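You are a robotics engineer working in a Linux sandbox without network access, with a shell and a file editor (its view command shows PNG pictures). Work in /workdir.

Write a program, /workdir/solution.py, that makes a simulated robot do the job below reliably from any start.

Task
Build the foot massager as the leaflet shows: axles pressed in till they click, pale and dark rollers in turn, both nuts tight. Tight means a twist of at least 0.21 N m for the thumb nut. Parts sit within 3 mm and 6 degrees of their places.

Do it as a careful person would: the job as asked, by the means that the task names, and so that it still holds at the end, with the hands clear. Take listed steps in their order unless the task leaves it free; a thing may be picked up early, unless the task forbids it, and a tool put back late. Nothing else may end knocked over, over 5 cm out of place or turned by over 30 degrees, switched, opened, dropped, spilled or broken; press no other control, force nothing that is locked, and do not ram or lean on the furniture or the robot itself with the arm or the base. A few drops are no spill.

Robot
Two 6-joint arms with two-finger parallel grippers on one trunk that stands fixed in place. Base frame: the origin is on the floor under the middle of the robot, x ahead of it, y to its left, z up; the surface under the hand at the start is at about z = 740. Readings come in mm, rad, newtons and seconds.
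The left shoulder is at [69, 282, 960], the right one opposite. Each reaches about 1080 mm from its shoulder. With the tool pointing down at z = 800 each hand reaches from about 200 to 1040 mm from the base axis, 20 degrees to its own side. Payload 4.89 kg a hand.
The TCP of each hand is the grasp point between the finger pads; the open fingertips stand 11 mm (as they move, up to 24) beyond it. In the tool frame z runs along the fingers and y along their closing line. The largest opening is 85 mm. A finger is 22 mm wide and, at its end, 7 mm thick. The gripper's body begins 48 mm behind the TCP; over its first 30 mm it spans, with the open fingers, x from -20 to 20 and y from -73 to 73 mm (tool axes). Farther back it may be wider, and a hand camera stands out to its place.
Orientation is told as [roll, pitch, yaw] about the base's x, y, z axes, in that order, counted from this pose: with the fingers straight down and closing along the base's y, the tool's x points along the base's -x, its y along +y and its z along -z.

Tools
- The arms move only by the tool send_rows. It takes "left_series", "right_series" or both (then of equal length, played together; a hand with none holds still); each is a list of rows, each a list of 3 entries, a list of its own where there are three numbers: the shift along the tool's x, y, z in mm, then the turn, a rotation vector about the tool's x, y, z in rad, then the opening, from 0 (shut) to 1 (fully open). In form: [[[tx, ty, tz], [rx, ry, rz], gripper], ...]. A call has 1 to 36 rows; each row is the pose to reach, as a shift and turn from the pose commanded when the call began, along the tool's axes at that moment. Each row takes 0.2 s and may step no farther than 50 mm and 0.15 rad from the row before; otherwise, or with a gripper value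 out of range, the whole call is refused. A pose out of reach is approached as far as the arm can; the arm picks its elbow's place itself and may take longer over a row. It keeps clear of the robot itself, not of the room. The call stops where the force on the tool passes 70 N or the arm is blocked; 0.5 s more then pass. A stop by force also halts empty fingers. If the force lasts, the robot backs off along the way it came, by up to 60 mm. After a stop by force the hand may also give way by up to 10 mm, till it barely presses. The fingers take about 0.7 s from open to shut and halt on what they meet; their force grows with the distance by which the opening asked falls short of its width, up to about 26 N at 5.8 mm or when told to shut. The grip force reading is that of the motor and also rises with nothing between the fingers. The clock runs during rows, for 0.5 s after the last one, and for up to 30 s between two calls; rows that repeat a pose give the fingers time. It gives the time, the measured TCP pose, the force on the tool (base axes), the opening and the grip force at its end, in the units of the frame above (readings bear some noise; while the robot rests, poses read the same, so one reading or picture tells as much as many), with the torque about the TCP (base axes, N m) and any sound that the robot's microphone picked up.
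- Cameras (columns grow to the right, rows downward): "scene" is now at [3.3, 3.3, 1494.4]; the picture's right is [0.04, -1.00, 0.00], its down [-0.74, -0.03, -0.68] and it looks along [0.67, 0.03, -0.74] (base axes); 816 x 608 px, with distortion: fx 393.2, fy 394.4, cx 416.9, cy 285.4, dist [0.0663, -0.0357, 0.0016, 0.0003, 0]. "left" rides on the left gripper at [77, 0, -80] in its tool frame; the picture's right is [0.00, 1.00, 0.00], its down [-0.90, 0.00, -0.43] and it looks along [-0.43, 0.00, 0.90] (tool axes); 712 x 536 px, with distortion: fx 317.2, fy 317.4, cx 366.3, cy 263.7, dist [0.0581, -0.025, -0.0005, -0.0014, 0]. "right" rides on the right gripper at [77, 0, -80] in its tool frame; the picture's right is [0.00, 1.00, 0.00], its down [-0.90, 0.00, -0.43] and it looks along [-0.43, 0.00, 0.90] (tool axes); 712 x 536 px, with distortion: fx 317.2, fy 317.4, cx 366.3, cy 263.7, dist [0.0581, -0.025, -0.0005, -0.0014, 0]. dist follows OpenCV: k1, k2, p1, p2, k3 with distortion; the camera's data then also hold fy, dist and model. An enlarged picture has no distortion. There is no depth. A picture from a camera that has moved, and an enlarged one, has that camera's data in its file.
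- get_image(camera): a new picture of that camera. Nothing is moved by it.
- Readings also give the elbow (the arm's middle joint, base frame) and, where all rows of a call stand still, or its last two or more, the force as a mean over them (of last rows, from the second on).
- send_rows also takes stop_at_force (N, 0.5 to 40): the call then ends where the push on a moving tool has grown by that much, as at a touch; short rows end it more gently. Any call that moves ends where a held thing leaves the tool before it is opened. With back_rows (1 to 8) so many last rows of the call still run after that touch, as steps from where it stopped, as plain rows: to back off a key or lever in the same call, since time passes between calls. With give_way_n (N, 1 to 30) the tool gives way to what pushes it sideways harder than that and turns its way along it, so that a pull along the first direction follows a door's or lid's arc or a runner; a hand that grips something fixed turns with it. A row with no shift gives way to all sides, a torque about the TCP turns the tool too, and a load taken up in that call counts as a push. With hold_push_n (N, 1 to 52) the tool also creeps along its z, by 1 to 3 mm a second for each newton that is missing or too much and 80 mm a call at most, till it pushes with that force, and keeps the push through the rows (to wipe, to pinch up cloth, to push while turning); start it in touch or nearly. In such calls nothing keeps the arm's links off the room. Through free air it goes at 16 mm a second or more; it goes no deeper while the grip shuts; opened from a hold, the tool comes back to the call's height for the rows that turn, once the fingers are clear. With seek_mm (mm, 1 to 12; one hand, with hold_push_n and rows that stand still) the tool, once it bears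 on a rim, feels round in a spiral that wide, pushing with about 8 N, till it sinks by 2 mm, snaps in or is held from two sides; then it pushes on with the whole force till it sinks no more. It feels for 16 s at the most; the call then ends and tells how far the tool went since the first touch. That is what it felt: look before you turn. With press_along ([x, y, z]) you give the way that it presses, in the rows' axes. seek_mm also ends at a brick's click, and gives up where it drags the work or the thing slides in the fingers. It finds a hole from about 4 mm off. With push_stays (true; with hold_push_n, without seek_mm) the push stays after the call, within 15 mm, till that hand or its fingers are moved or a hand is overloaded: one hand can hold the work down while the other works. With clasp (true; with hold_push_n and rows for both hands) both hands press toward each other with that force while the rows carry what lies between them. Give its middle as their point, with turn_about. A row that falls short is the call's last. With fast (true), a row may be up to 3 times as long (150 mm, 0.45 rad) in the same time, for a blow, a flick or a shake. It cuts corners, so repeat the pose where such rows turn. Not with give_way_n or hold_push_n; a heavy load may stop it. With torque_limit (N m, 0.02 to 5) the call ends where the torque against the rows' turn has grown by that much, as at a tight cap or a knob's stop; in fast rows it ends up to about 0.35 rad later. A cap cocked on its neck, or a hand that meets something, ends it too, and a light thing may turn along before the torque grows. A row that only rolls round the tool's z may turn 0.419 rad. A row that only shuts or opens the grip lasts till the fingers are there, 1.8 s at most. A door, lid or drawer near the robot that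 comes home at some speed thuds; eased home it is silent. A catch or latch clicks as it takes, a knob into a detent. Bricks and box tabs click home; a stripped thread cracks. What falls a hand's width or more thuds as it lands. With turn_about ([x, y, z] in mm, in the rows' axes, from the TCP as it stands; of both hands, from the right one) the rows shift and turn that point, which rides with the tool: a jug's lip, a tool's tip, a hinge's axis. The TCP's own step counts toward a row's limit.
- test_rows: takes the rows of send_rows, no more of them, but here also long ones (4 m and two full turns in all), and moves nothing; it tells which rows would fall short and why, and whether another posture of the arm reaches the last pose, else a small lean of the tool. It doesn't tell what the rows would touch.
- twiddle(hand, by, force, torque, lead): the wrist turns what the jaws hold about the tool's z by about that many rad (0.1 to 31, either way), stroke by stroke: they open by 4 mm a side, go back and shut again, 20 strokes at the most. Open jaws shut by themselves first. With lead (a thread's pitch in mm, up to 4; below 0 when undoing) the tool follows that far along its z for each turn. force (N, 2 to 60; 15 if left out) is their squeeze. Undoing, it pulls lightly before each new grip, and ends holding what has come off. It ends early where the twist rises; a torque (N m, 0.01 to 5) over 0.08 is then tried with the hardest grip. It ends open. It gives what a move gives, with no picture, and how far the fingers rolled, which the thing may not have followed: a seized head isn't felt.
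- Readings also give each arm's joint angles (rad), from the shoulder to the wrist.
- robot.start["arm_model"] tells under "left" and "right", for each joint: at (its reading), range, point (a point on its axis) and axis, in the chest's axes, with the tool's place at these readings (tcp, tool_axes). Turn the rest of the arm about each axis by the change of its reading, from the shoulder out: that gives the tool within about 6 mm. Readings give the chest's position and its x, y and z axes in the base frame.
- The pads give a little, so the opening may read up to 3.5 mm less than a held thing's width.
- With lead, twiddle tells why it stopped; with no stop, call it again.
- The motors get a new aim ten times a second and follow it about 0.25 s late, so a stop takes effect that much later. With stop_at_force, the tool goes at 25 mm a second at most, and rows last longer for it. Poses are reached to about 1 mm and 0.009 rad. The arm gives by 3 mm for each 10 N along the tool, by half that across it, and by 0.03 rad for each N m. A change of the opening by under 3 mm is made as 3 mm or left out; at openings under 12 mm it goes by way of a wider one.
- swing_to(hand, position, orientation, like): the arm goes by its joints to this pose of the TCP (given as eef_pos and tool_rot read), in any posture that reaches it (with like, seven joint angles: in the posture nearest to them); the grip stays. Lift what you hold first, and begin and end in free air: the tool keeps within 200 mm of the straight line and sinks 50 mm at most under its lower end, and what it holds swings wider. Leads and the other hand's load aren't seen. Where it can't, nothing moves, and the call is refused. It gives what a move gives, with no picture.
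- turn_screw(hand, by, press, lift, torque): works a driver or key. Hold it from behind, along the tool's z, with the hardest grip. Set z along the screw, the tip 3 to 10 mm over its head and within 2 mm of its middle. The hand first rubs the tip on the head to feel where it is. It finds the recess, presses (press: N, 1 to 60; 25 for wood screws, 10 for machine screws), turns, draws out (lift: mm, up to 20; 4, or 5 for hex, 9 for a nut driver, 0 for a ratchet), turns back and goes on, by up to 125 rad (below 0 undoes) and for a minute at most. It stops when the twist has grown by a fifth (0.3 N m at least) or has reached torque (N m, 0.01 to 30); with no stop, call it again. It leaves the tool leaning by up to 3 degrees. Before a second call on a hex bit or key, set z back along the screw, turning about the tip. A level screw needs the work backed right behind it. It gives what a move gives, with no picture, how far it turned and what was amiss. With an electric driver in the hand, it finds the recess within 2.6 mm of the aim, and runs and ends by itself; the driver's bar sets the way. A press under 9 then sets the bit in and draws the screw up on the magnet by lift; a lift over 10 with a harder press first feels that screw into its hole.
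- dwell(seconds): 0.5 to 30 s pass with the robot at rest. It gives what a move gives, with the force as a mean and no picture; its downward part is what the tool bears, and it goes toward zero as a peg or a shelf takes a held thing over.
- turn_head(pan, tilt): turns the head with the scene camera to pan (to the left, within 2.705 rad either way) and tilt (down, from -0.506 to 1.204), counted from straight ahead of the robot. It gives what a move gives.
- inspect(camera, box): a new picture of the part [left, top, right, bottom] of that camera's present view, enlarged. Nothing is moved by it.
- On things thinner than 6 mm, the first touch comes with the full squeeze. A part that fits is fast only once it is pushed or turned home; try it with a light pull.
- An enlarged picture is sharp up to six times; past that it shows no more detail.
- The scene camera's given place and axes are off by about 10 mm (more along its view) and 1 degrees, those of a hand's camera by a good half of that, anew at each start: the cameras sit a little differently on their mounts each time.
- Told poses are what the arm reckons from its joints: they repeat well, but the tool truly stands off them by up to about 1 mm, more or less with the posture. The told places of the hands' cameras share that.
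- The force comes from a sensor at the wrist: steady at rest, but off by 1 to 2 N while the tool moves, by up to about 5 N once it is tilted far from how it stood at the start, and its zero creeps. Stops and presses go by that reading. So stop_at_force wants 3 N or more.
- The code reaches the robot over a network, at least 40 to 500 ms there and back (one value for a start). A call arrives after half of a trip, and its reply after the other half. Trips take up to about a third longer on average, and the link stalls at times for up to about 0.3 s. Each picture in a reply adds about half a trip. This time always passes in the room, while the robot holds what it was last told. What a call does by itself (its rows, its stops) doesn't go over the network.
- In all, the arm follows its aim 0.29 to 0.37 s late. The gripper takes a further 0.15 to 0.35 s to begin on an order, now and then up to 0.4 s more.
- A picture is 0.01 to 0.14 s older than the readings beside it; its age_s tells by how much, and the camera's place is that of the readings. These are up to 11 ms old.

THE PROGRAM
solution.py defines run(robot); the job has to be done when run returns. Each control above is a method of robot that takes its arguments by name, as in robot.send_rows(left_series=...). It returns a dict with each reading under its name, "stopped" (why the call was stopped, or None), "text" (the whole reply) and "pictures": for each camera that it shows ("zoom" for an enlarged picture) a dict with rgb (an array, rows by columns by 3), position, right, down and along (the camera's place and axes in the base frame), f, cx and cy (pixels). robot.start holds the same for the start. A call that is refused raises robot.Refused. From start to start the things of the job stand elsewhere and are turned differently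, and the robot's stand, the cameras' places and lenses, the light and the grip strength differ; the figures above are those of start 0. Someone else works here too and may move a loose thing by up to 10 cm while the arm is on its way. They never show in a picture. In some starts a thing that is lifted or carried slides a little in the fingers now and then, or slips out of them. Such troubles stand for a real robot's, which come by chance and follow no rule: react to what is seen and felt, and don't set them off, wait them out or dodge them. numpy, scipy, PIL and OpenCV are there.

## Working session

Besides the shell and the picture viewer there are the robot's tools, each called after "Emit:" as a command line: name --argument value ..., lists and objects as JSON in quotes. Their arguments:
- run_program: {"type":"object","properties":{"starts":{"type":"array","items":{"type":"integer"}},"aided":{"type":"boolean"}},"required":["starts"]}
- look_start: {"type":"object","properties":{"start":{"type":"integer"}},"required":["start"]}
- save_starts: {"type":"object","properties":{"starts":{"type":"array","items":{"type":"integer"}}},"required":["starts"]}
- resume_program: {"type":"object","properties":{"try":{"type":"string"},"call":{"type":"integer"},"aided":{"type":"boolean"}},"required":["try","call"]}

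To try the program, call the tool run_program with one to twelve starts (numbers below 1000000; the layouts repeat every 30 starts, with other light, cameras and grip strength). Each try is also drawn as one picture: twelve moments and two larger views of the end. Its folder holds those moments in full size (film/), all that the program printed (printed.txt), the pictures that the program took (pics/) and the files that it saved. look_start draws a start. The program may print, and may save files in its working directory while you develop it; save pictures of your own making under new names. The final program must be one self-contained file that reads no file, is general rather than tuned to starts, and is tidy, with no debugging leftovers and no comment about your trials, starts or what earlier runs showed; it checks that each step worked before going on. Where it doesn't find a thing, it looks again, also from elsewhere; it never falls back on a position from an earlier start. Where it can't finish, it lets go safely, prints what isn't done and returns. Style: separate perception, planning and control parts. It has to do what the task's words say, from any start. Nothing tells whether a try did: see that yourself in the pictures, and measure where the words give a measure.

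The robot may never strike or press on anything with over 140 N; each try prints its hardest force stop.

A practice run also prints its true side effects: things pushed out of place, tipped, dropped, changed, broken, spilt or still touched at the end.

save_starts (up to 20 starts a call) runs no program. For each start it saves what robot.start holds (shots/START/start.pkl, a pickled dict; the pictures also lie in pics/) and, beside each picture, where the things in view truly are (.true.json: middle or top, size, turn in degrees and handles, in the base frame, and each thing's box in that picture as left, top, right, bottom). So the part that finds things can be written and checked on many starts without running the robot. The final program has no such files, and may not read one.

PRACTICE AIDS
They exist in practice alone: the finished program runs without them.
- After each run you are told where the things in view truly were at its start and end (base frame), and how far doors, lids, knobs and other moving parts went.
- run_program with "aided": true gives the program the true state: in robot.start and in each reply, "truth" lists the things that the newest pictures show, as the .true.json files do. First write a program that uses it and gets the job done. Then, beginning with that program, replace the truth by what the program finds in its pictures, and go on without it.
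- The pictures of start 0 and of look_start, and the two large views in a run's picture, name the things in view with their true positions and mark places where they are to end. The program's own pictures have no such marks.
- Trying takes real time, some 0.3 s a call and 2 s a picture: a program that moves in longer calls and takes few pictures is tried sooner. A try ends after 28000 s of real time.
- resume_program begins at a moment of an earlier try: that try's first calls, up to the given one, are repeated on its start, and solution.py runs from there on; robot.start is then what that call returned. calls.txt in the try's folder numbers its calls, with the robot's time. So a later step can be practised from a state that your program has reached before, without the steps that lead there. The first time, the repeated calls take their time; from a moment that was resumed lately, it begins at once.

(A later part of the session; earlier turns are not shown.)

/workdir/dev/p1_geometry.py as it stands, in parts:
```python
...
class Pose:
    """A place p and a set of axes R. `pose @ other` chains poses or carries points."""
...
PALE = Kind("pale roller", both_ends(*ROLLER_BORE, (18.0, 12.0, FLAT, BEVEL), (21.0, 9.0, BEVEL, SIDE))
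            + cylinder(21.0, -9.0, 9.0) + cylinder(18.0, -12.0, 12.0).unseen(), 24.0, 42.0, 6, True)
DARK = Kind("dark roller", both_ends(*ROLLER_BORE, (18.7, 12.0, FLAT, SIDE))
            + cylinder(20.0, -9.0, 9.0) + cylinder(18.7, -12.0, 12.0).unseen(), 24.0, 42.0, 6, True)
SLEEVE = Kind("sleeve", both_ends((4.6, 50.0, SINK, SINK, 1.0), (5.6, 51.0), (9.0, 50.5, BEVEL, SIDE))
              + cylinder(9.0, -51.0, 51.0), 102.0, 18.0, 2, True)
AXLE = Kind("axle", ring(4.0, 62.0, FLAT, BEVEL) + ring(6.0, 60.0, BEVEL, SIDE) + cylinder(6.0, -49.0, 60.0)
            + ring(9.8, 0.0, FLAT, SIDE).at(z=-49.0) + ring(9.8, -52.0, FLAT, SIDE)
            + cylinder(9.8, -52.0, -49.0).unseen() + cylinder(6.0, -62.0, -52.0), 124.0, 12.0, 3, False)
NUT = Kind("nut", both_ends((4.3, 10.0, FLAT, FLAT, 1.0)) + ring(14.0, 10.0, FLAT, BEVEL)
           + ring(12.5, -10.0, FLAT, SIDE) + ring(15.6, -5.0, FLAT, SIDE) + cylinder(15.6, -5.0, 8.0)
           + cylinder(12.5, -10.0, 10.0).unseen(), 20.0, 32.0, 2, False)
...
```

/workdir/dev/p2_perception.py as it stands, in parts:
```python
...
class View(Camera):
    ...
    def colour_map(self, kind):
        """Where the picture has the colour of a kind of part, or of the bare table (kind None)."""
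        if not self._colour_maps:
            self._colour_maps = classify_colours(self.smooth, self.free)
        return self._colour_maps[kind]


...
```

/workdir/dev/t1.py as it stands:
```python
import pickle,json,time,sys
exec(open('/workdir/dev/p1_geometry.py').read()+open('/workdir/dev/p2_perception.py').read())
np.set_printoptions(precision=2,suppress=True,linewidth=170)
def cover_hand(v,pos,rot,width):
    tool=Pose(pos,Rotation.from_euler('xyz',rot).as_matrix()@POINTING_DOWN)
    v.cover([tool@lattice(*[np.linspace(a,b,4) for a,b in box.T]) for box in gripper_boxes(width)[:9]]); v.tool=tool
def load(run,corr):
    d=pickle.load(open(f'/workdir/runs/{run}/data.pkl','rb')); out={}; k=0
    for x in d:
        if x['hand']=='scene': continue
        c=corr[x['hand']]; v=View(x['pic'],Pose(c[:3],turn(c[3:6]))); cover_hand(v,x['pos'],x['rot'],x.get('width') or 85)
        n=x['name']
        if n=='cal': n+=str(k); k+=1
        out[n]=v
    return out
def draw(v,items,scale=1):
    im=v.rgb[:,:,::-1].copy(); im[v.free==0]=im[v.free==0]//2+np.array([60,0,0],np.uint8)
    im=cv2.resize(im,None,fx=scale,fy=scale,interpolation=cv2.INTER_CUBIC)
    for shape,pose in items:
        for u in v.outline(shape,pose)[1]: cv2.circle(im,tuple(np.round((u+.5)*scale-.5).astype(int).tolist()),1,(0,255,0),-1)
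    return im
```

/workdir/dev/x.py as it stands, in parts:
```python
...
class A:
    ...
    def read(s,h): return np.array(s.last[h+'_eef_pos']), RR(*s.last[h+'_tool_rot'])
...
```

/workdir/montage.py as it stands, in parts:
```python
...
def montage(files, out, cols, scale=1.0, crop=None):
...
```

Emit:
run_program --starts '[0,1,2,3,4,5,6,7,8,9,10,11]'

```text
start 0: the program ran to its end; ended at 67 s after 40 calls; force stops 0; side effects: none; picture: runs/008_start0/film.png
truly, at the start (base frame, mm): rod rail middle [659.0, 13.0, 816.0], turned -91.0 degrees; pale roller middle [548.0, 428.0, 760.0], turned -105.0 degrees; dark roller middle [612.0, -199.0, 760.0], turned -84.0 degrees; pale roller middle [538.0, -180.0, 760.0], turned -146.0 degrees; dark roller middle [655.0, 407.0, 760.0], turned 12.0 degrees; pale roller middle [565.0, 325.0, 760.0], turned -94.0 degrees; dark roller middle [620.0, -278.0, 760.0], turned -84.0 degrees; pale roller middle [542.0, -286.0, 760.0], turned -84.0 degrees; dark roller middle [666.0, 330.0, 760.0], turned -99.0 degrees; pale roller middle [560.0, 245.0, 760.0], turned -94.0 degrees; dark roller middle [628.0, -358.0, 760.0], turned -84.0 degrees; pale roller middle [550.0, -366.0, 760.0], turned -84.0 degrees; dark roller middle [634.0, 256.0, 760.0], turned 5.0 degrees; spacer sleeve middle [690.0, -176.0, 799.0], turned -84.0 degrees; spacer sleeve middle [696.0, -236.0, 799.0], turned -84.0 degrees; drilled rail middle [554.0, 30.0, 749.0], turned -82.0 degrees
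truly, at the end (base frame, mm): rod rail middle [659.0, 13.0, 816.0], turned -91.0 degrees; pale roller middle [548.0, 428.0, 760.0], turned -105.0 degrees; dark roller middle [612.0, -199.0, 760.0], turned -84.0 degrees; pale roller middle [538.0, -180.0, 760.0], turned -146.0 degrees; dark roller middle [655.0, 407.0, 760.0], turned 12.0 degrees; pale roller middle [565.0, 325.0, 760.0], turned -94.0 degrees; dark roller middle [620.0, -278.0, 760.0], turned -84.0 degrees; pale roller middle [542.0, -286.0, 760.0], turned -84.0 degrees; dark roller middle [666.0, 330.0, 760.0], turned -99.0 degrees; pale roller middle [560.0, 245.0, 760.0], turned -94.0 degrees; dark roller middle [628.0, -358.0, 760.0], turned -84.0 degrees; pale roller middle [550.0, -366.0, 760.0], turned -84.0 degrees; dark roller middle [634.0, 256.0, 760.0], turned 5.0 degrees; spacer sleeve middle [690.0, -176.0, 799.0], turned -84.0 degrees; spacer sleeve middle [696.0, -236.0, 799.0], turned -84.0 degrees; drilled rail middle [554.0, 30.0, 749.0], turned -82.0 degrees
right [ 6.81 -2.11 -1.13] [-0.91  2.56 -5.88] [(array([658.82,  13.8 , 758.13]), np.float64(-90.72053860576507)), (array([553.36,  30.98, 758.13]), np.float64(-82.27069763630732))] 0.11755589683040879
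left [-1.04 -2.44 -4.95] [ 0.9   0.82 -0.31] [(array([658.41,  12.9 , 757.61]), np.float64(-90.74637823523432)), (array([552.93,  30.12, 757.61]), np.float64(-82.28219428782536))] 0.0923785325220706

start 1: the program ran to its end; ended at 65 s after 40 calls; force stops 0; side effects: none; picture: runs/008_start1/film.png
truly, at the start (base frame, mm): rod rail middle [672.0, 132.0, 816.0], turned -92.0 degrees; pale roller middle [551.0, 492.0, 760.0], turned -15.0 degrees; dark roller middle [623.0, -88.0, 760.0], turned -92.0 degrees; pale roller middle [562.0, -60.0, 760.0], turned -157.0 degrees; dark roller middle [666.0, 526.0, 760.0], turned -15.0 degrees; pale roller middle [562.0, 429.0, 760.0], turned -95.0 degrees; dark roller middle [620.0, -168.0, 760.0], turned -92.0 degrees; pale roller middle [542.0, -165.0, 760.0], turned -92.0 degrees; dark roller middle [640.0, 422.0, 760.0], turned -95.0 degrees; pale roller middle [555.0, 349.0, 760.0], turned -95.0 degrees; dark roller middle [617.0, -248.0, 760.0], turned -92.0 degrees; pale roller middle [533.0, -267.0, 760.0], turned -175.0 degrees; dark roller middle [633.0, 343.0, 760.0], turned -95.0 degrees; spacer sleeve middle [703.0, -76.0, 799.0], turned -92.0 degrees; spacer sleeve middle [701.0, -136.0, 799.0], turned -92.0 degrees; drilled rail middle [527.0, 127.0, 749.0], turned -72.0 degrees
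truly, at the end (base frame, mm): rod rail middle [672.0, 132.0, 816.0], turned -92.0 degrees; pale roller middle [551.0, 492.0, 760.0], turned -15.0 degrees; dark roller middle [623.0, -88.0, 760.0], turned -92.0 degrees; pale roller middle [562.0, -60.0, 760.0], turned -157.0 degrees; dark roller middle [666.0, 526.0, 760.0], turned -15.0 degrees; pale roller middle [562.0, 429.0, 760.0], turned -95.0 degrees; dark roller middle [620.0, -168.0, 760.0], turned -92.0 degrees; pale roller middle [542.0, -165.0, 760.0], turned -92.0 degrees; dark roller middle [640.0, 422.0, 760.0], turned -95.0 degrees; pale roller middle [555.0, 349.0, 760.0], turned -95.0 degrees; dark roller middle [617.0, -248.0, 760.0], turned -92.0 degrees; pale roller middle [533.0, -267.0, 760.0], turned -175.0 degrees; dark roller middle [633.0, 343.0, 760.0], turned -95.0 degrees; spacer sleeve middle [703.0, -76.0, 799.0], turned -92.0 degrees; spacer sleeve middle [701.0, -136.0, 799.0], turned -92.0 degrees; drilled rail middle [527.0, 127.0, 749.0], turned -72.0 degrees
right [ 5.    4.88 -3.55] [  4.03   3.53 -10.93] [(array([671.88, 132.42, 758.49]), np.float64(87.59202128652751)), (array([527.23, 126.81, 758.49]), np.float64(108.57581620638014))] 0.05933707762302448
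left [-0.05  3.47  6.16] [-17.08  -1.65 -13.81] [(array([671.14, 132.31, 757.4 ]), np.float64(87.448201230184)), (array([526.49, 127.05, 757.4 ]), np.float64(108.4328729345447))] 0.07021469674535154

start 2: the program ran to its end; ended at 73 s after 40 calls; force stops 0; side effects: none; picture: runs/008_start2/film.png
truly, at the start (base frame, mm): rod rail middle [772.0, -60.0, 816.0], turned -60.0 degrees; pale roller middle [629.0, 331.0, 760.0], turned -12.0 degrees; dark roller middle [680.0, -285.0, 760.0], turned -90.0 degrees; pale roller middle [579.0, -278.0, 760.0], turned 22.0 degrees; dark roller middle [694.0, 315.0, 760.0], turned -89.0 degrees; pale roller middle [617.0, 234.0, 760.0], turned -89.0 degrees; dark roller middle [680.0, -365.0, 760.0], turned -90.0 degrees; pale roller middle [572.0, -351.0, 760.0], turned 92.0 degrees; dark roller middle [695.0, 235.0, 760.0], turned -89.0 degrees; pale roller middle [618.0, 154.0, 760.0], turned -89.0 degrees; dark roller middle [706.0, -429.0, 760.0], turned -76.0 degrees; pale roller middle [587.0, -443.0, 760.0], turned 82.0 degrees; dark roller middle [704.0, 172.0, 760.0], turned -156.0 degrees; spacer sleeve middle [760.0, -270.0, 799.0], turned -90.0 degrees; spacer sleeve middle [760.0, -330.0, 799.0], turned -90.0 degrees; drilled rail middle [604.0, -68.0, 749.0], turned -103.0 degrees
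truly, at the end (base frame, mm): rod rail middle [772.0, -60.0, 816.0], turned -60.0 degrees; pale roller middle [629.0, 331.0, 760.0], turned -12.0 degrees; dark roller middle [680.0, -285.0, 760.0], turned -90.0 degrees; pale roller middle [579.0, -278.0, 760.0], turned 22.0 degrees; dark roller middle [694.0, 315.0, 760.0], turned -89.0 degrees; pale roller middle [617.0, 234.0, 760.0], turned -89.0 degrees; dark roller middle [680.0, -365.0, 760.0], turned -90.0 degrees; pale roller middle [572.0, -351.0, 760.0], turned 92.0 degrees; dark roller middle [695.0, 235.0, 760.0], turned -89.0 degrees; pale roller middle [618.0, 154.0, 760.0], turned -89.0 degrees; dark roller middle [706.0, -429.0, 760.0], turned -76.0 degrees; pale roller middle [587.0, -443.0, 760.0], turned 82.0 degrees; dark roller middle [704.0, 172.0, 760.0], turned -156.0 degrees; spacer sleeve middle [760.0, -270.0, 799.0], turned -90.0 degrees; spacer sleeve middle [760.0, -330.0, 799.0], turned -90.0 degrees; drilled rail middle [604.0, -68.0, 749.0], turned -103.0 degrees
right [  5.27   3.59 -13.78] [ 0.89 -6.12 -0.6 ] [(array([772.67, -59.04, 758.73]), np.float64(119.93688265909263)), (array([604.45, -67.47, 758.73]), np.float64(-103.34748427941052))] 0.11563588754028871
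left [ 3.15 -0.85  8.95] [-7.76  4.17 -7.82] [(array([772.43, -59.39, 757.87]), np.float64(119.95986406539726)), (array([604.25, -67.94, 757.87]), np.float64(-103.30913963738796))] 0.17025510715874215

start 3: the program ran to its end; ended at 67 s after 40 calls; force stops 0; side effects: none; picture: runs/008_start3/film.png
truly, at the start (base frame, mm): rod rail middle [671.0, 29.0, 816.0], turned 69.0 degrees; pale roller middle [563.0, 420.0, 760.0], turned 139.0 degrees; dark roller middle [630.0, -185.0, 760.0], turned -90.0 degrees; pale roller middle [524.0, -156.0, 760.0], turned -27.0 degrees; dark roller middle [630.0, 404.0, 760.0], turned -85.0 degrees; pale roller middle [559.0, 318.0, 760.0], turned -85.0 degrees; dark roller middle [641.0, -289.0, 760.0], turned -91.0 degrees; pale roller middle [522.0, -230.0, 760.0], turned -3.0 degrees; dark roller middle [661.0, 338.0, 760.0], turned -132.0 degrees; pale roller middle [565.0, 238.0, 760.0], turned -85.0 degrees; dark roller middle [630.0, -345.0, 760.0], turned -90.0 degrees; pale roller middle [544.0, -337.0, 760.0], turned -41.0 degrees; dark roller middle [643.0, 244.0, 760.0], turned -85.0 degrees; spacer sleeve middle [710.0, -170.0, 799.0], turned -90.0 degrees; spacer sleeve middle [710.0, -230.0, 799.0], turned -90.0 degrees; drilled rail middle [526.0, 19.0, 749.0], turned -94.0 degrees
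truly, at the end (base frame, mm): rod rail middle [671.0, 29.0, 816.0], turned 69.0 degrees; pale roller middle [563.0, 420.0, 760.0], turned 139.0 degrees; dark roller middle [630.0, -185.0, 760.0], turned -90.0 degrees; pale roller middle [524.0, -156.0, 760.0], turned -27.0 degrees; dark roller middle [630.0, 404.0, 760.0], turned -85.0 degrees; pale roller middle [559.0, 318.0, 760.0], turned -85.0 degrees; dark roller middle [641.0, -289.0, 760.0], turned -91.0 degrees; pale roller middle [522.0, -230.0, 760.0], turned -3.0 degrees; dark roller middle [661.0, 338.0, 760.0], turned -132.0 degrees; pale roller middle [565.0, 238.0, 760.0], turned -85.0 degrees; dark roller middle [630.0, -345.0, 760.0], turned -90.0 degrees; pale roller middle [544.0, -337.0, 760.0], turned -41.0 degrees; dark roller middle [643.0, 244.0, 760.0], turned -85.0 degrees; spacer sleeve middle [710.0, -170.0, 799.0], turned -90.0 degrees; spacer sleeve middle [710.0, -230.0, 799.0], turned -90.0 degrees; drilled rail middle [526.0, 19.0, 749.0], turned -94.0 degrees
right [ -3.01   1.31 -10.1 ] [ 0.6  -5.    2.53] [(array([670.97,  28.31, 758.41]), np.float64(68.57529468462974)), (array([525.98,  18.7 , 758.41]), np.float64(86.39764993679935))] 0.21207515036737873
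left [ -3.76   0.57 -12.2 ] [-11.47   4.35  -9.96] [(array([671.32,  28.62, 757.35]), np.float64(68.51930508106322)), (array([526.35,  19.11, 757.35]), np.float64(86.37290016540396))] 0.16167654827786745

start 4: the program ran to its end; ended at 74 s after 40 calls; force stops 0; side effects: none; picture: runs/008_start4/film.png
truly, at the start (base frame, mm): rod rail middle [693.0, -68.0, 816.0], turned 120.0 degrees; pale roller middle [539.0, 320.0, 760.0], turned -85.0 degrees; dark roller middle [630.0, -285.0, 760.0], turned -90.0 degrees; pale roller middle [523.0, -267.0, 760.0], turned 100.0 degrees; dark roller middle [617.0, 326.0, 760.0], turned -85.0 degrees; pale roller middle [546.0, 240.0, 760.0], turned -85.0 degrees; dark roller middle [630.0, -365.0, 760.0], turned -90.0 degrees; pale roller middle [552.0, -365.0, 760.0], turned -90.0 degrees; dark roller middle [645.0, 260.0, 760.0], turned 23.0 degrees; pale roller middle [531.0, 147.0, 760.0], turned -131.0 degrees; dark roller middle [755.0, -384.0, 759.0], turned 175.0 degrees; pale roller middle [551.0, -465.0, 760.0], turned -172.0 degrees; dark roller middle [661.0, 175.0, 760.0], turned 117.0 degrees; spacer sleeve middle [710.0, -270.0, 799.0], turned -90.0 degrees; spacer sleeve middle [710.0, -330.0, 799.0], turned -90.0 degrees; drilled rail middle [538.0, -43.0, 749.0], turned -97.0 degrees
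truly, at the end (base frame, mm): rod rail middle [693.0, -68.0, 816.0], turned 120.0 degrees; pale roller middle [539.0, 320.0, 760.0], turned -85.0 degrees; dark roller middle [630.0, -285.0, 760.0], turned -90.0 degrees; pale roller middle [523.0, -267.0, 760.0], turned 100.0 degrees; dark roller middle [617.0, 326.0, 760.0], turned -85.0 degrees; pale roller middle [546.0, 240.0, 760.0], turned -85.0 degrees; dark roller middle [630.0, -365.0, 760.0], turned -90.0 degrees; pale roller middle [552.0, -365.0, 760.0], turned -90.0 degrees; dark roller middle [645.0, 260.0, 760.0], turned 23.0 degrees; pale roller middle [531.0, 147.0, 760.0], turned -131.0 degrees; dark roller middle [755.0, -384.0, 759.0], turned 175.0 degrees; pale roller middle [551.0, -465.0, 760.0], turned -172.0 degrees; dark roller middle [661.0, 175.0, 760.0], turned 117.0 degrees; spacer sleeve middle [710.0, -270.0, 799.0], turned -90.0 degrees; spacer sleeve middle [710.0, -330.0, 799.0], turned -90.0 degrees; drilled rail middle [538.0, -43.0, 749.0], turned -97.0 degrees
right [ 6.34  0.66 -5.89] [-1.57  0.57  3.67] [(array([694.18, -67.46, 757.54]), np.float64(120.24700415983708)), (array([538.46, -41.77, 757.54]), np.float64(82.77545960149436))] 0.09027746773815154
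left [-5.8   3.62 -3.1 ] [6.13 4.7  3.13] [(array([693.79, -68.3 , 757.35]), np.float64(120.18980295565343)), (array([538.07, -42.43, 757.35]), np.float64(82.69112723278212))] 0.09220020007480656

start 5: the program ran to its end; ended at 66 s after 40 calls; force stops 0; side effects: none; picture: runs/008_start5/film.png
truly, at the start (base frame, mm): rod rail middle [700.0, 20.0, 816.0], turned -70.0 degrees; pale roller middle [558.0, 396.0, 760.0], turned -53.0 degrees; dark roller middle [630.0, -185.0, 760.0], turned -90.0 degrees; pale roller middle [552.0, -185.0, 760.0], turned -90.0 degrees; dark roller middle [626.0, 431.0, 760.0], turned -32.0 degrees; pale roller middle [553.0, 320.0, 760.0], turned -86.0 degrees; dark roller middle [630.0, -265.0, 760.0], turned -90.0 degrees; pale roller middle [546.0, -283.0, 760.0], turned -30.0 degrees; dark roller middle [646.0, 326.0, 760.0], turned -48.0 degrees; pale roller middle [554.0, 259.0, 760.0], turned -65.0 degrees; dark roller middle [652.0, -326.0, 760.0], turned -87.0 degrees; pale roller middle [552.0, -345.0, 760.0], turned -90.0 degrees; dark roller middle [636.0, 246.0, 760.0], turned -86.0 degrees; spacer sleeve middle [710.0, -170.0, 799.0], turned -90.0 degrees; spacer sleeve middle [710.0, -230.0, 799.0], turned -90.0 degrees; drilled rail middle [566.0, 38.0, 749.0], turned -93.0 degrees
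truly, at the end (base frame, mm): rod rail middle [700.0, 20.0, 816.0], turned -70.0 degrees; pale roller middle [558.0, 396.0, 760.0], turned -53.0 degrees; dark roller middle [630.0, -185.0, 760.0], turned -90.0 degrees; pale roller middle [552.0, -185.0, 760.0], turned -90.0 degrees; dark roller middle [626.0, 431.0, 760.0], turned -32.0 degrees; pale roller middle [553.0, 320.0, 760.0], turned -86.0 degrees; dark roller middle [630.0, -265.0, 760.0], turned -90.0 degrees; pale roller middle [546.0, -283.0, 760.0], turned -30.0 degrees; dark roller middle [646.0, 326.0, 760.0], turned -48.0 degrees; pale roller middle [554.0, 259.0, 760.0], turned -65.0 degrees; dark roller middle [652.0, -326.0, 760.0], turned -87.0 degrees; pale roller middle [552.0, -345.0, 760.0], turned -90.0 degrees; dark roller middle [636.0, 246.0, 760.0], turned -86.0 degrees; spacer sleeve middle [710.0, -170.0, 799.0], turned -90.0 degrees; spacer sleeve middle [710.0, -230.0, 799.0], turned -90.0 degrees; drilled rail middle [566.0, 38.0, 749.0], turned -93.0 degrees
right [-4.68 -0.23  6.89] [-1.89 -0.02 -0.32] [(array([700.87,  19.92, 758.06]), np.float64(-70.22914169899853)), (array([565.97,  37.33, 758.06]), np.float64(86.76663129070504))] 0.11815795240622719
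left [-7.22  3.24  7.26] [ 1.49  3.89 -6.8 ] [(array([699.47,  20.94, 756.18]), np.float64(-70.36333935523803)), (array([564.65,  38.54, 756.18]), np.float64(86.68092355741494))] 0.10747847171498957

start 6: the program ran to its end; ended at 72 s after 40 calls; force stops 0; side effects: none; picture: runs/008_start6/film.png
truly, at the start (base frame, mm): rod rail middle [753.0, 19.0, 816.0], turned 135.0 degrees; pale roller middle [588.0, 360.0, 760.0], turned -84.0 degrees; dark roller middle [680.0, -235.0, 760.0], turned -90.0 degrees; pale roller middle [602.0, -235.0, 760.0], turned -90.0 degrees; dark roller middle [646.0, 372.0, 760.0], turned 19.0 degrees; pale roller middle [597.0, 280.0, 760.0], turned -84.0 degrees; dark roller middle [739.0, -330.0, 760.0], turned 15.0 degrees; pale roller middle [602.0, -315.0, 760.0], turned -90.0 degrees; dark roller middle [678.0, 277.0, 760.0], turned 178.0 degrees; pale roller middle [577.0, 177.0, 760.0], turned 159.0 degrees; dark roller middle [680.0, -395.0, 760.0], turned -90.0 degrees; pale roller middle [602.0, -395.0, 760.0], turned -90.0 degrees; dark roller middle [683.0, 209.0, 760.0], turned -84.0 degrees; spacer sleeve middle [760.0, -220.0, 799.0], turned -90.0 degrees; spacer sleeve middle [760.0, -280.0, 799.0], turned -90.0 degrees; drilled rail middle [579.0, -30.0, 749.0], turned -96.0 degrees
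truly, at the end (base frame, mm): rod rail middle [753.0, 19.0, 816.0], turned 135.0 degrees; pale roller middle [588.0, 360.0, 760.0], turned -84.0 degrees; dark roller middle [680.0, -235.0, 760.0], turned -90.0 degrees; pale roller middle [602.0, -235.0, 760.0], turned -90.0 degrees; dark roller middle [646.0, 372.0, 760.0], turned 19.0 degrees; pale roller middle [597.0, 280.0, 760.0], turned -84.0 degrees; dark roller middle [739.0, -330.0, 760.0], turned 15.0 degrees; pale roller middle [602.0, -315.0, 760.0], turned -90.0 degrees; dark roller middle [678.0, 277.0, 760.0], turned 178.0 degrees; pale roller middle [577.0, 177.0, 760.0], turned 159.0 degrees; dark roller middle [680.0, -395.0, 760.0], turned -90.0 degrees; pale roller middle [602.0, -395.0, 760.0], turned -90.0 degrees; dark roller middle [683.0, 209.0, 760.0], turned -84.0 degrees; spacer sleeve middle [760.0, -220.0, 799.0], turned -90.0 degrees; spacer sleeve middle [760.0, -280.0, 799.0], turned -90.0 degrees; drilled rail middle [579.0, -30.0, 749.0], turned -96.0 degrees
right [-2.97 -0.58 -6.45] [ 8.39 -2.44  0.48] [(array([753.06,  19.35, 758.52]), np.float64(-44.370122824664975)), (array([579.35, -29.31, 758.52]), np.float64(84.10610524596676))] 0.12132165061250788
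left [ 1.88 -3.04  9.48] [ 0.91 -8.23 -5.69] [(array([752.55,  17.94, 756.57]), np.float64(-44.58948018540752)), (array([578.76, -30.1 , 756.57]), np.float64(83.87341550278656))] 0.07927243158999885

start 7: the program ran to its end; ended at 66 s after 40 calls; force stops 0; side effects: none; picture: runs/008_start7/film.png
truly, at the start (base frame, mm): rod rail middle [672.0, -36.0, 816.0], turned -87.0 degrees; pale roller middle [545.0, 347.0, 760.0], turned -87.0 degrees; dark roller middle [630.0, -235.0, 760.0], turned -90.0 degrees; pale roller middle [569.0, -220.0, 760.0], turned 70.0 degrees; dark roller middle [623.0, 368.0, 760.0], turned 170.0 degrees; pale roller middle [549.0, 268.0, 760.0], turned -87.0 degrees; dark roller middle [777.0, -305.0, 752.0], turned 26.0 degrees; pale roller middle [552.0, -315.0, 760.0], turned -90.0 degrees; dark roller middle [628.0, 280.0, 760.0], turned 90.0 degrees; pale roller middle [553.0, 188.0, 760.0], turned -87.0 degrees; dark roller middle [655.0, -363.0, 760.0], turned -12.0 degrees; pale roller middle [526.0, -385.0, 760.0], turned -107.0 degrees; dark roller middle [648.0, 220.0, 760.0], turned -170.0 degrees; spacer sleeve middle [710.0, -220.0, 799.0], turned -90.0 degrees; spacer sleeve middle [710.0, -280.0, 799.0], turned -90.0 degrees; drilled rail middle [545.0, -42.0, 749.0], turned 65.0 degrees
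truly, at the end (base frame, mm): rod rail middle [672.0, -36.0, 816.0], turned -87.0 degrees; pale roller middle [545.0, 347.0, 760.0], turned -87.0 degrees; dark roller middle [630.0, -235.0, 760.0], turned -90.0 degrees; pale roller middle [569.0, -220.0, 760.0], turned 70.0 degrees; dark roller middle [623.0, 368.0, 760.0], turned 170.0 degrees; pale roller middle [549.0, 268.0, 760.0], turned -87.0 degrees; dark roller middle [777.0, -305.0, 752.0], turned 26.0 degrees; pale roller middle [552.0, -315.0, 760.0], turned -90.0 degrees; dark roller middle [628.0, 280.0, 760.0], turned 90.0 degrees; pale roller middle [553.0, 188.0, 760.0], turned -87.0 degrees; dark roller middle [655.0, -363.0, 760.0], turned -12.0 degrees; pale roller middle [526.0, -385.0, 760.0], turned -107.0 degrees; dark roller middle [648.0, 220.0, 760.0], turned -170.0 degrees; spacer sleeve middle [710.0, -220.0, 799.0], turned -90.0 degrees; spacer sleeve middle [710.0, -280.0, 799.0], turned -90.0 degrees; drilled rail middle [545.0, -42.0, 749.0], turned 65.0 degrees
right [-5.81  0.63  7.1 ] [-1.44 -4.57  0.83] [(array([671.9 , -35.84, 757.9 ]), np.float64(93.55973671160405)), (array([545.42, -42.62, 757.9 ]), np.float64(-114.3470552079209))] 0.10068651429749025
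left [-1.48 -0.6  -5.27] [-5.64  8.05  2.41] [(array([672.12, -34.55, 757.58]), np.float64(93.60261743899692)), (array([545.71, -41.31, 757.58]), np.float64(-114.3263623295129))] 0.13075452168178003

start 8: the program ran to its end; ended at 77 s after 40 calls; force stops 0; side effects: none; picture: runs/008_start8/film.png
truly, at the start (base frame, mm): rod rail middle [704.0, 18.0, 816.0], turned -110.0 degrees; pale roller middle [564.0, 433.0, 760.0], turned 98.0 degrees; dark roller middle [607.0, -193.0, 760.0], turned -86.0 degrees; pale roller middle [528.0, -172.0, 760.0], turned -153.0 degrees; dark roller middle [660.0, 405.0, 760.0], turned -16.0 degrees; pale roller middle [562.0, 331.0, 760.0], turned -91.0 degrees; dark roller middle [612.0, -273.0, 760.0], turned -86.0 degrees; pale roller middle [534.0, -278.0, 760.0], turned -86.0 degrees; dark roller middle [640.0, 329.0, 760.0], turned -91.0 degrees; pale roller middle [561.0, 251.0, 760.0], turned -91.0 degrees; dark roller middle [592.0, -335.0, 760.0], turned 21.0 degrees; pale roller middle [521.0, -346.0, 760.0], turned -129.0 degrees; dark roller middle [624.0, 268.0, 760.0], turned 65.0 degrees; spacer sleeve middle [686.0, -173.0, 799.0], turned -86.0 degrees; spacer sleeve middle [690.0, -233.0, 799.0], turned -86.0 degrees; drilled rail middle [548.0, 23.0, 749.0], turned -89.0 degrees
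truly, at the end (base frame, mm): rod rail middle [704.0, 18.0, 816.0], turned -110.0 degrees; pale roller middle [564.0, 433.0, 760.0], turned 98.0 degrees; dark roller middle [607.0, -193.0, 760.0], turned -86.0 degrees; pale roller middle [528.0, -172.0, 760.0], turned -153.0 degrees; dark roller middle [660.0, 405.0, 760.0], turned -16.0 degrees; pale roller middle [562.0, 331.0, 760.0], turned -91.0 degrees; dark roller middle [612.0, -273.0, 760.0], turned -86.0 degrees; pale roller middle [534.0, -278.0, 760.0], turned -86.0 degrees; dark roller middle [640.0, 329.0, 760.0], turned -91.0 degrees; pale roller middle [561.0, 251.0, 760.0], turned -91.0 degrees; dark roller middle [592.0, -335.0, 760.0], turned 21.0 degrees; pale roller middle [521.0, -346.0, 760.0], turned -129.0 degrees; dark roller middle [624.0, 268.0, 760.0], turned 65.0 degrees; spacer sleeve middle [686.0, -173.0, 799.0], turned -86.0 degrees; spacer sleeve middle [690.0, -233.0, 799.0], turned -86.0 degrees; drilled rail middle [548.0, 23.0, 749.0], turned -89.0 degrees
right [ 3.56 -1.09  7.94] [  3.85  -7.49 -11.51] [(array([703.46,  18.42, 757.99]), np.float64(-109.48680007982988)), (array([547.03,  22.42, 757.99]), np.float64(-88.56763195643306))] 0.1058873579730772
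left [-2.87  3.56 -6.01] [  1.29   5.2  -19.63] [(array([704.93,  19.14, 757.48]), np.float64(-109.47811802773822)), (array([548.33,  23.07, 757.48]), np.float64(-88.53901340738038))] 0.14625757015426472

start 9: the program ran to its end; ended at 75 s after 40 calls; force stops 0; side effects: none; picture: runs/008_start9/film.png
truly, at the start (base frame, mm): rod rail middle [648.0, 28.0, 816.0], turned -91.0 degrees; pale roller middle [536.0, 390.0, 760.0], turned -81.0 degrees; dark roller middle [630.0, -185.0, 760.0], turned -90.0 degrees; pale roller middle [550.0, -159.0, 760.0], turned 73.0 degrees; dark roller middle [613.0, 403.0, 760.0], turned -81.0 degrees; pale roller middle [549.0, 312.0, 760.0], turned -81.0 degrees; dark roller middle [765.0, -334.0, 757.0], turned 80.0 degrees; pale roller middle [552.0, -265.0, 760.0], turned -90.0 degrees; dark roller middle [626.0, 324.0, 760.0], turned -81.0 degrees; pale roller middle [551.0, 249.0, 760.0], turned -109.0 degrees; dark roller middle [627.0, -319.0, 760.0], turned -176.0 degrees; pale roller middle [540.0, -328.0, 760.0], turned 120.0 degrees; dark roller middle [631.0, 237.0, 760.0], turned -98.0 degrees; spacer sleeve middle [710.0, -170.0, 799.0], turned -90.0 degrees; spacer sleeve middle [710.0, -230.0, 799.0], turned -90.0 degrees; drilled rail middle [570.0, 13.0, 749.0], turned -88.0 degrees
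truly, at the end (base frame, mm): rod rail middle [648.0, 28.0, 816.0], turned -91.0 degrees; pale roller middle [536.0, 390.0, 760.0], turned -81.0 degrees; dark roller middle [630.0, -185.0, 760.0], turned -90.0 degrees; pale roller middle [550.0, -159.0, 760.0], turned 73.0 degrees; dark roller middle [613.0, 403.0, 760.0], turned -81.0 degrees; pale roller middle [549.0, 312.0, 760.0], turned -81.0 degrees; dark roller middle [765.0, -334.0, 757.0], turned 80.0 degrees; pale roller middle [552.0, -265.0, 760.0], turned -90.0 degrees; dark roller middle [626.0, 324.0, 760.0], turned -81.0 degrees; pale roller middle [551.0, 249.0, 760.0], turned -109.0 degrees; dark roller middle [627.0, -319.0, 760.0], turned -176.0 degrees; pale roller middle [540.0, -328.0, 760.0], turned 120.0 degrees; dark roller middle [631.0, 237.0, 760.0], turned -98.0 degrees; spacer sleeve middle [710.0, -170.0, 799.0], turned -90.0 degrees; spacer sleeve middle [710.0, -230.0, 799.0], turned -90.0 degrees; drilled rail middle [570.0, 13.0, 749.0], turned -88.0 degrees
right [-1.75 -1.36  6.64] [ -1.75 -11.05   8.85] [(array([648.37,  28.87, 758.47]), np.float64(-90.94078642652768)), (array([570.58,  14.42, 758.47]), np.float64(91.50599439846218))] 0.23958026102661448
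left [ 5.57 -1.36 23.79] [  0.22 -10.53   6.89] [(array([647.36,  27.21, 757.36]), np.float64(-90.88606057427478)), (array([569.66,  12.7 , 757.36]), np.float64(91.55434425853909))] 0.09963567693061748

start 10: the program ran to its end; ended at 69 s after 40 calls; force stops 0; side effects: none; picture: runs/008_start10/film.png
truly, at the start (base frame, mm): rod rail middle [688.0, -11.0, 816.0], turned 96.0 degrees; pale roller middle [589.0, 371.0, 760.0], turned -89.0 degrees; dark roller middle [680.0, -235.0, 760.0], turned -90.0 degrees; pale roller middle [602.0, -235.0, 760.0], turned -90.0 degrees; dark roller middle [651.0, 379.0, 760.0], turned 129.0 degrees; pale roller middle [590.0, 291.0, 760.0], turned -89.0 degrees; dark roller middle [680.0, -315.0, 760.0], turned -90.0 degrees; pale roller middle [753.0, -418.0, 760.0], turned -156.0 degrees; dark roller middle [668.0, 292.0, 760.0], turned -89.0 degrees; pale roller middle [591.0, 211.0, 760.0], turned -89.0 degrees; dark roller middle [825.0, -358.0, 752.0], turned -180.0 degrees; pale roller middle [595.0, -424.0, 760.0], turned -142.0 degrees; dark roller middle [669.0, 212.0, 760.0], turned -89.0 degrees; spacer sleeve middle [760.0, -220.0, 799.0], turned -90.0 degrees; spacer sleeve middle [760.0, -280.0, 799.0], turned -90.0 degrees; drilled rail middle [600.0, -28.0, 749.0], turned -87.0 degrees
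truly, at the end (base frame, mm): rod rail middle [688.0, -11.0, 816.0], turned 96.0 degrees; pale roller middle [589.0, 371.0, 760.0], turned -89.0 degrees; dark roller middle [680.0, -235.0, 760.0], turned -90.0 degrees; pale roller middle [602.0, -235.0, 760.0], turned -90.0 degrees; dark roller middle [651.0, 379.0, 760.0], turned 129.0 degrees; pale roller middle [590.0, 291.0, 760.0], turned -89.0 degrees; dark roller middle [680.0, -315.0, 760.0], turned -90.0 degrees; pale roller middle [753.0, -418.0, 760.0], turned -156.0 degrees; dark roller middle [668.0, 292.0, 760.0], turned -89.0 degrees; pale roller middle [591.0, 211.0, 760.0], turned -89.0 degrees; dark roller middle [825.0, -358.0, 752.0], turned -180.0 degrees; pale roller middle [595.0, -424.0, 760.0], turned -142.0 degrees; dark roller middle [669.0, 212.0, 760.0], turned -89.0 degrees; spacer sleeve middle [760.0, -220.0, 799.0], turned -90.0 degrees; spacer sleeve middle [760.0, -280.0, 799.0], turned -90.0 degrees; drilled rail middle [600.0, -28.0, 749.0], turned -87.0 degrees
right [-1.18  0.97  4.47] [ 5.26 10.67 -0.93] [(array([687.97, -10.6 , 757.54]), np.float64(-84.30999006999649)), (array([600.29, -27.74, 757.54]), np.float64(92.62982344226306))] 0.1010918295567194
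left [  6.93  -0.34 -11.24] [-2.56 -0.79  4.71] [(array([687.45, -10.27, 757.  ]), np.float64(-84.36629192457525)), (array([599.74, -27.3 , 757.  ]), np.float64(92.60115154508948))] 0.16032337490315599

start 11: the program ran to its end; ended at 89 s after 40 calls; force stops 0; side effects: none; picture: runs/008_start11/film.png
truly, at the start (base frame, mm): rod rail middle [681.0, 84.0, 816.0], turned -95.0 degrees; pale roller middle [575.0, 477.0, 760.0], turned -120.0 degrees; dark roller middle [683.0, -138.0, 760.0], turned -88.0 degrees; pale roller middle [575.0, -145.0, 760.0], turned 41.0 degrees; dark roller middle [660.0, 477.0, 760.0], turned -67.0 degrees; pale roller middle [598.0, 375.0, 760.0], turned -94.0 degrees; dark roller middle [673.0, -204.0, 760.0], turned 100.0 degrees; pale roller middle [608.0, -220.0, 760.0], turned -88.0 degrees; dark roller middle [713.0, 387.0, 760.0], turned -95.0 degrees; pale roller middle [592.0, 295.0, 760.0], turned -94.0 degrees; dark roller middle [710.0, -308.0, 760.0], turned -158.0 degrees; pale roller middle [580.0, -294.0, 760.0], turned -69.0 degrees; dark roller middle [670.0, 289.0, 760.0], turned -94.0 degrees; spacer sleeve middle [763.0, -120.0, 799.0], turned -88.0 degrees; spacer sleeve middle [765.0, -180.0, 799.0], turned -88.0 degrees; drilled rail middle [582.0, 66.0, 749.0], turned -92.0 degrees
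truly, at the end (base frame, mm): rod rail middle [681.0, 84.0, 816.0], turned -95.0 degrees; pale roller middle [575.0, 477.0, 760.0], turned -120.0 degrees; dark roller middle [683.0, -138.0, 760.0], turned -88.0 degrees; pale roller middle [575.0, -145.0, 760.0], turned 41.0 degrees; dark roller middle [660.0, 477.0, 760.0], turned -67.0 degrees; pale roller middle [598.0, 375.0, 760.0], turned -94.0 degrees; dark roller middle [673.0, -204.0, 760.0], turned 100.0 degrees; pale roller middle [608.0, -220.0, 760.0], turned -88.0 degrees; dark roller middle [713.0, 387.0, 760.0], turned -95.0 degrees; pale roller middle [592.0, 295.0, 760.0], turned -94.0 degrees; dark roller middle [710.0, -308.0, 760.0], turned -158.0 degrees; pale roller middle [580.0, -294.0, 760.0], turned -69.0 degrees; dark roller middle [670.0, 289.0, 760.0], turned -94.0 degrees; spacer sleeve middle [763.0, -120.0, 799.0], turned -88.0 degrees; spacer sleeve middle [765.0, -180.0, 799.0], turned -88.0 degrees; drilled rail middle [582.0, 66.0, 749.0], turned -92.0 degrees
right [-4.81  6.15 11.38] [-3.63  7.83 -6.34] [(array([679.77,  82.62, 757.13]), np.float64(85.56713629615723)), (array([581.76,  65.14, 757.13]), np.float64(87.97483860534572))] 0.12821085397975765
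left [-0.65 -6.96 -7.65] [-0.61  7.89 -4.56] [(array([679.85,  82.61, 756.42]), np.float64(85.60553776487532)), (array([581.88,  65.03, 756.42]), np.float64(88.02273985071376))] 0.12450082830451377
```

```bash
cd /workdir; cat >> dev/t1.py <<'E'
sys.path.insert(0,'/workdir'); from montage import montage
def load8(i):
    C,P=pickle.load(open(f'/workdir/runs/008_start{i}/corr.pkl','rb'))
    return load(f'008_start{i}',C),[Pose(*p) for p in P]
def truth(i): return json.load(open(f'/workdir/shots/{i}/pics/000_scene.true.json'))['things']
E
python3 - <<'E'
exec(open('/workdir/dev/t1.py').read())
V,P=load8(4)
montage([draw(V[s+n],[]) for s in 'r' for n in 'ADBEC']+[draw(V['lD'],[])],'v/m1.png',3,0.8)
E
```

```text
(no output)
```

View /workdir/v/m1.png

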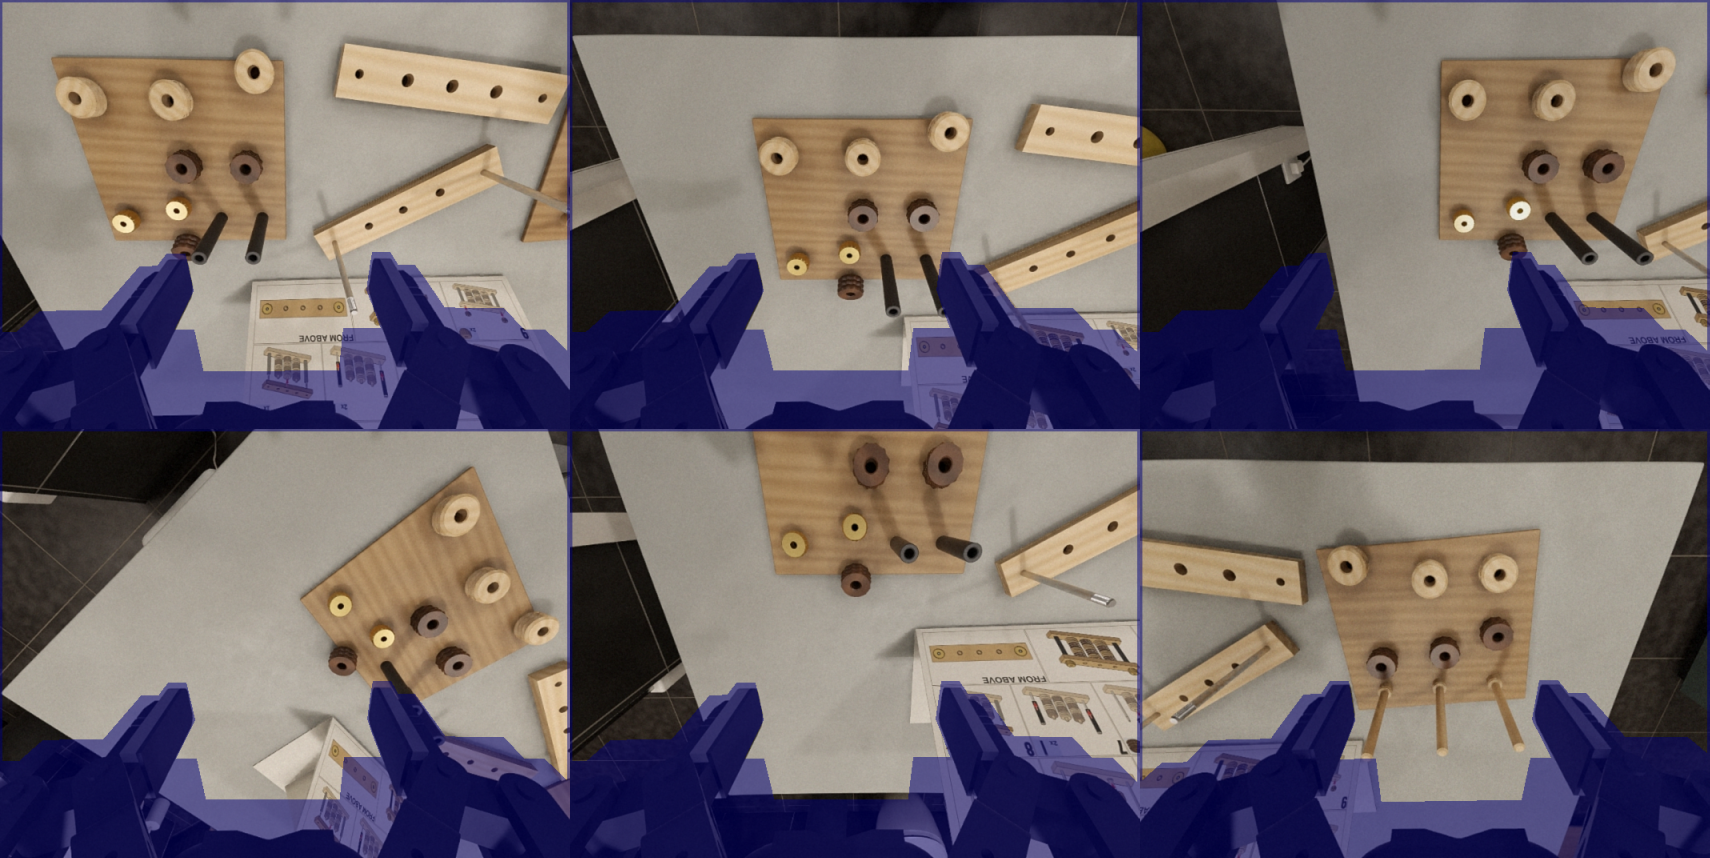

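```bash
cd /workdir; cat >> dev/t1.py <<'E'
def cmap(v):
    im=np.zeros_like(v.rgb)
    for k,c in ((None,(90,90,90)),(AXLE,(0,110,200)),(PALE,(255,255,255)),(DARK,(0,0,255)),(NUT,(0,255,255)),(SLEEVE,(255,100,0))):
        im[v.colour_map(k)>0]=c
    im[v.free==0]=0
    return im
E
python3 - <<'E'
exec(open('/workdir/dev/t1.py').read())
ims=[]
for i in range(12):
    V,P=load8(i); v=V['r'+'ABDC'[i%3]]; ims+=[v.rgb[:400,:,::-1].copy(),cmap(v)[:400]]
montage(ims,'v/m1.png',4,0.6)
E
```

```text
(no output)
```

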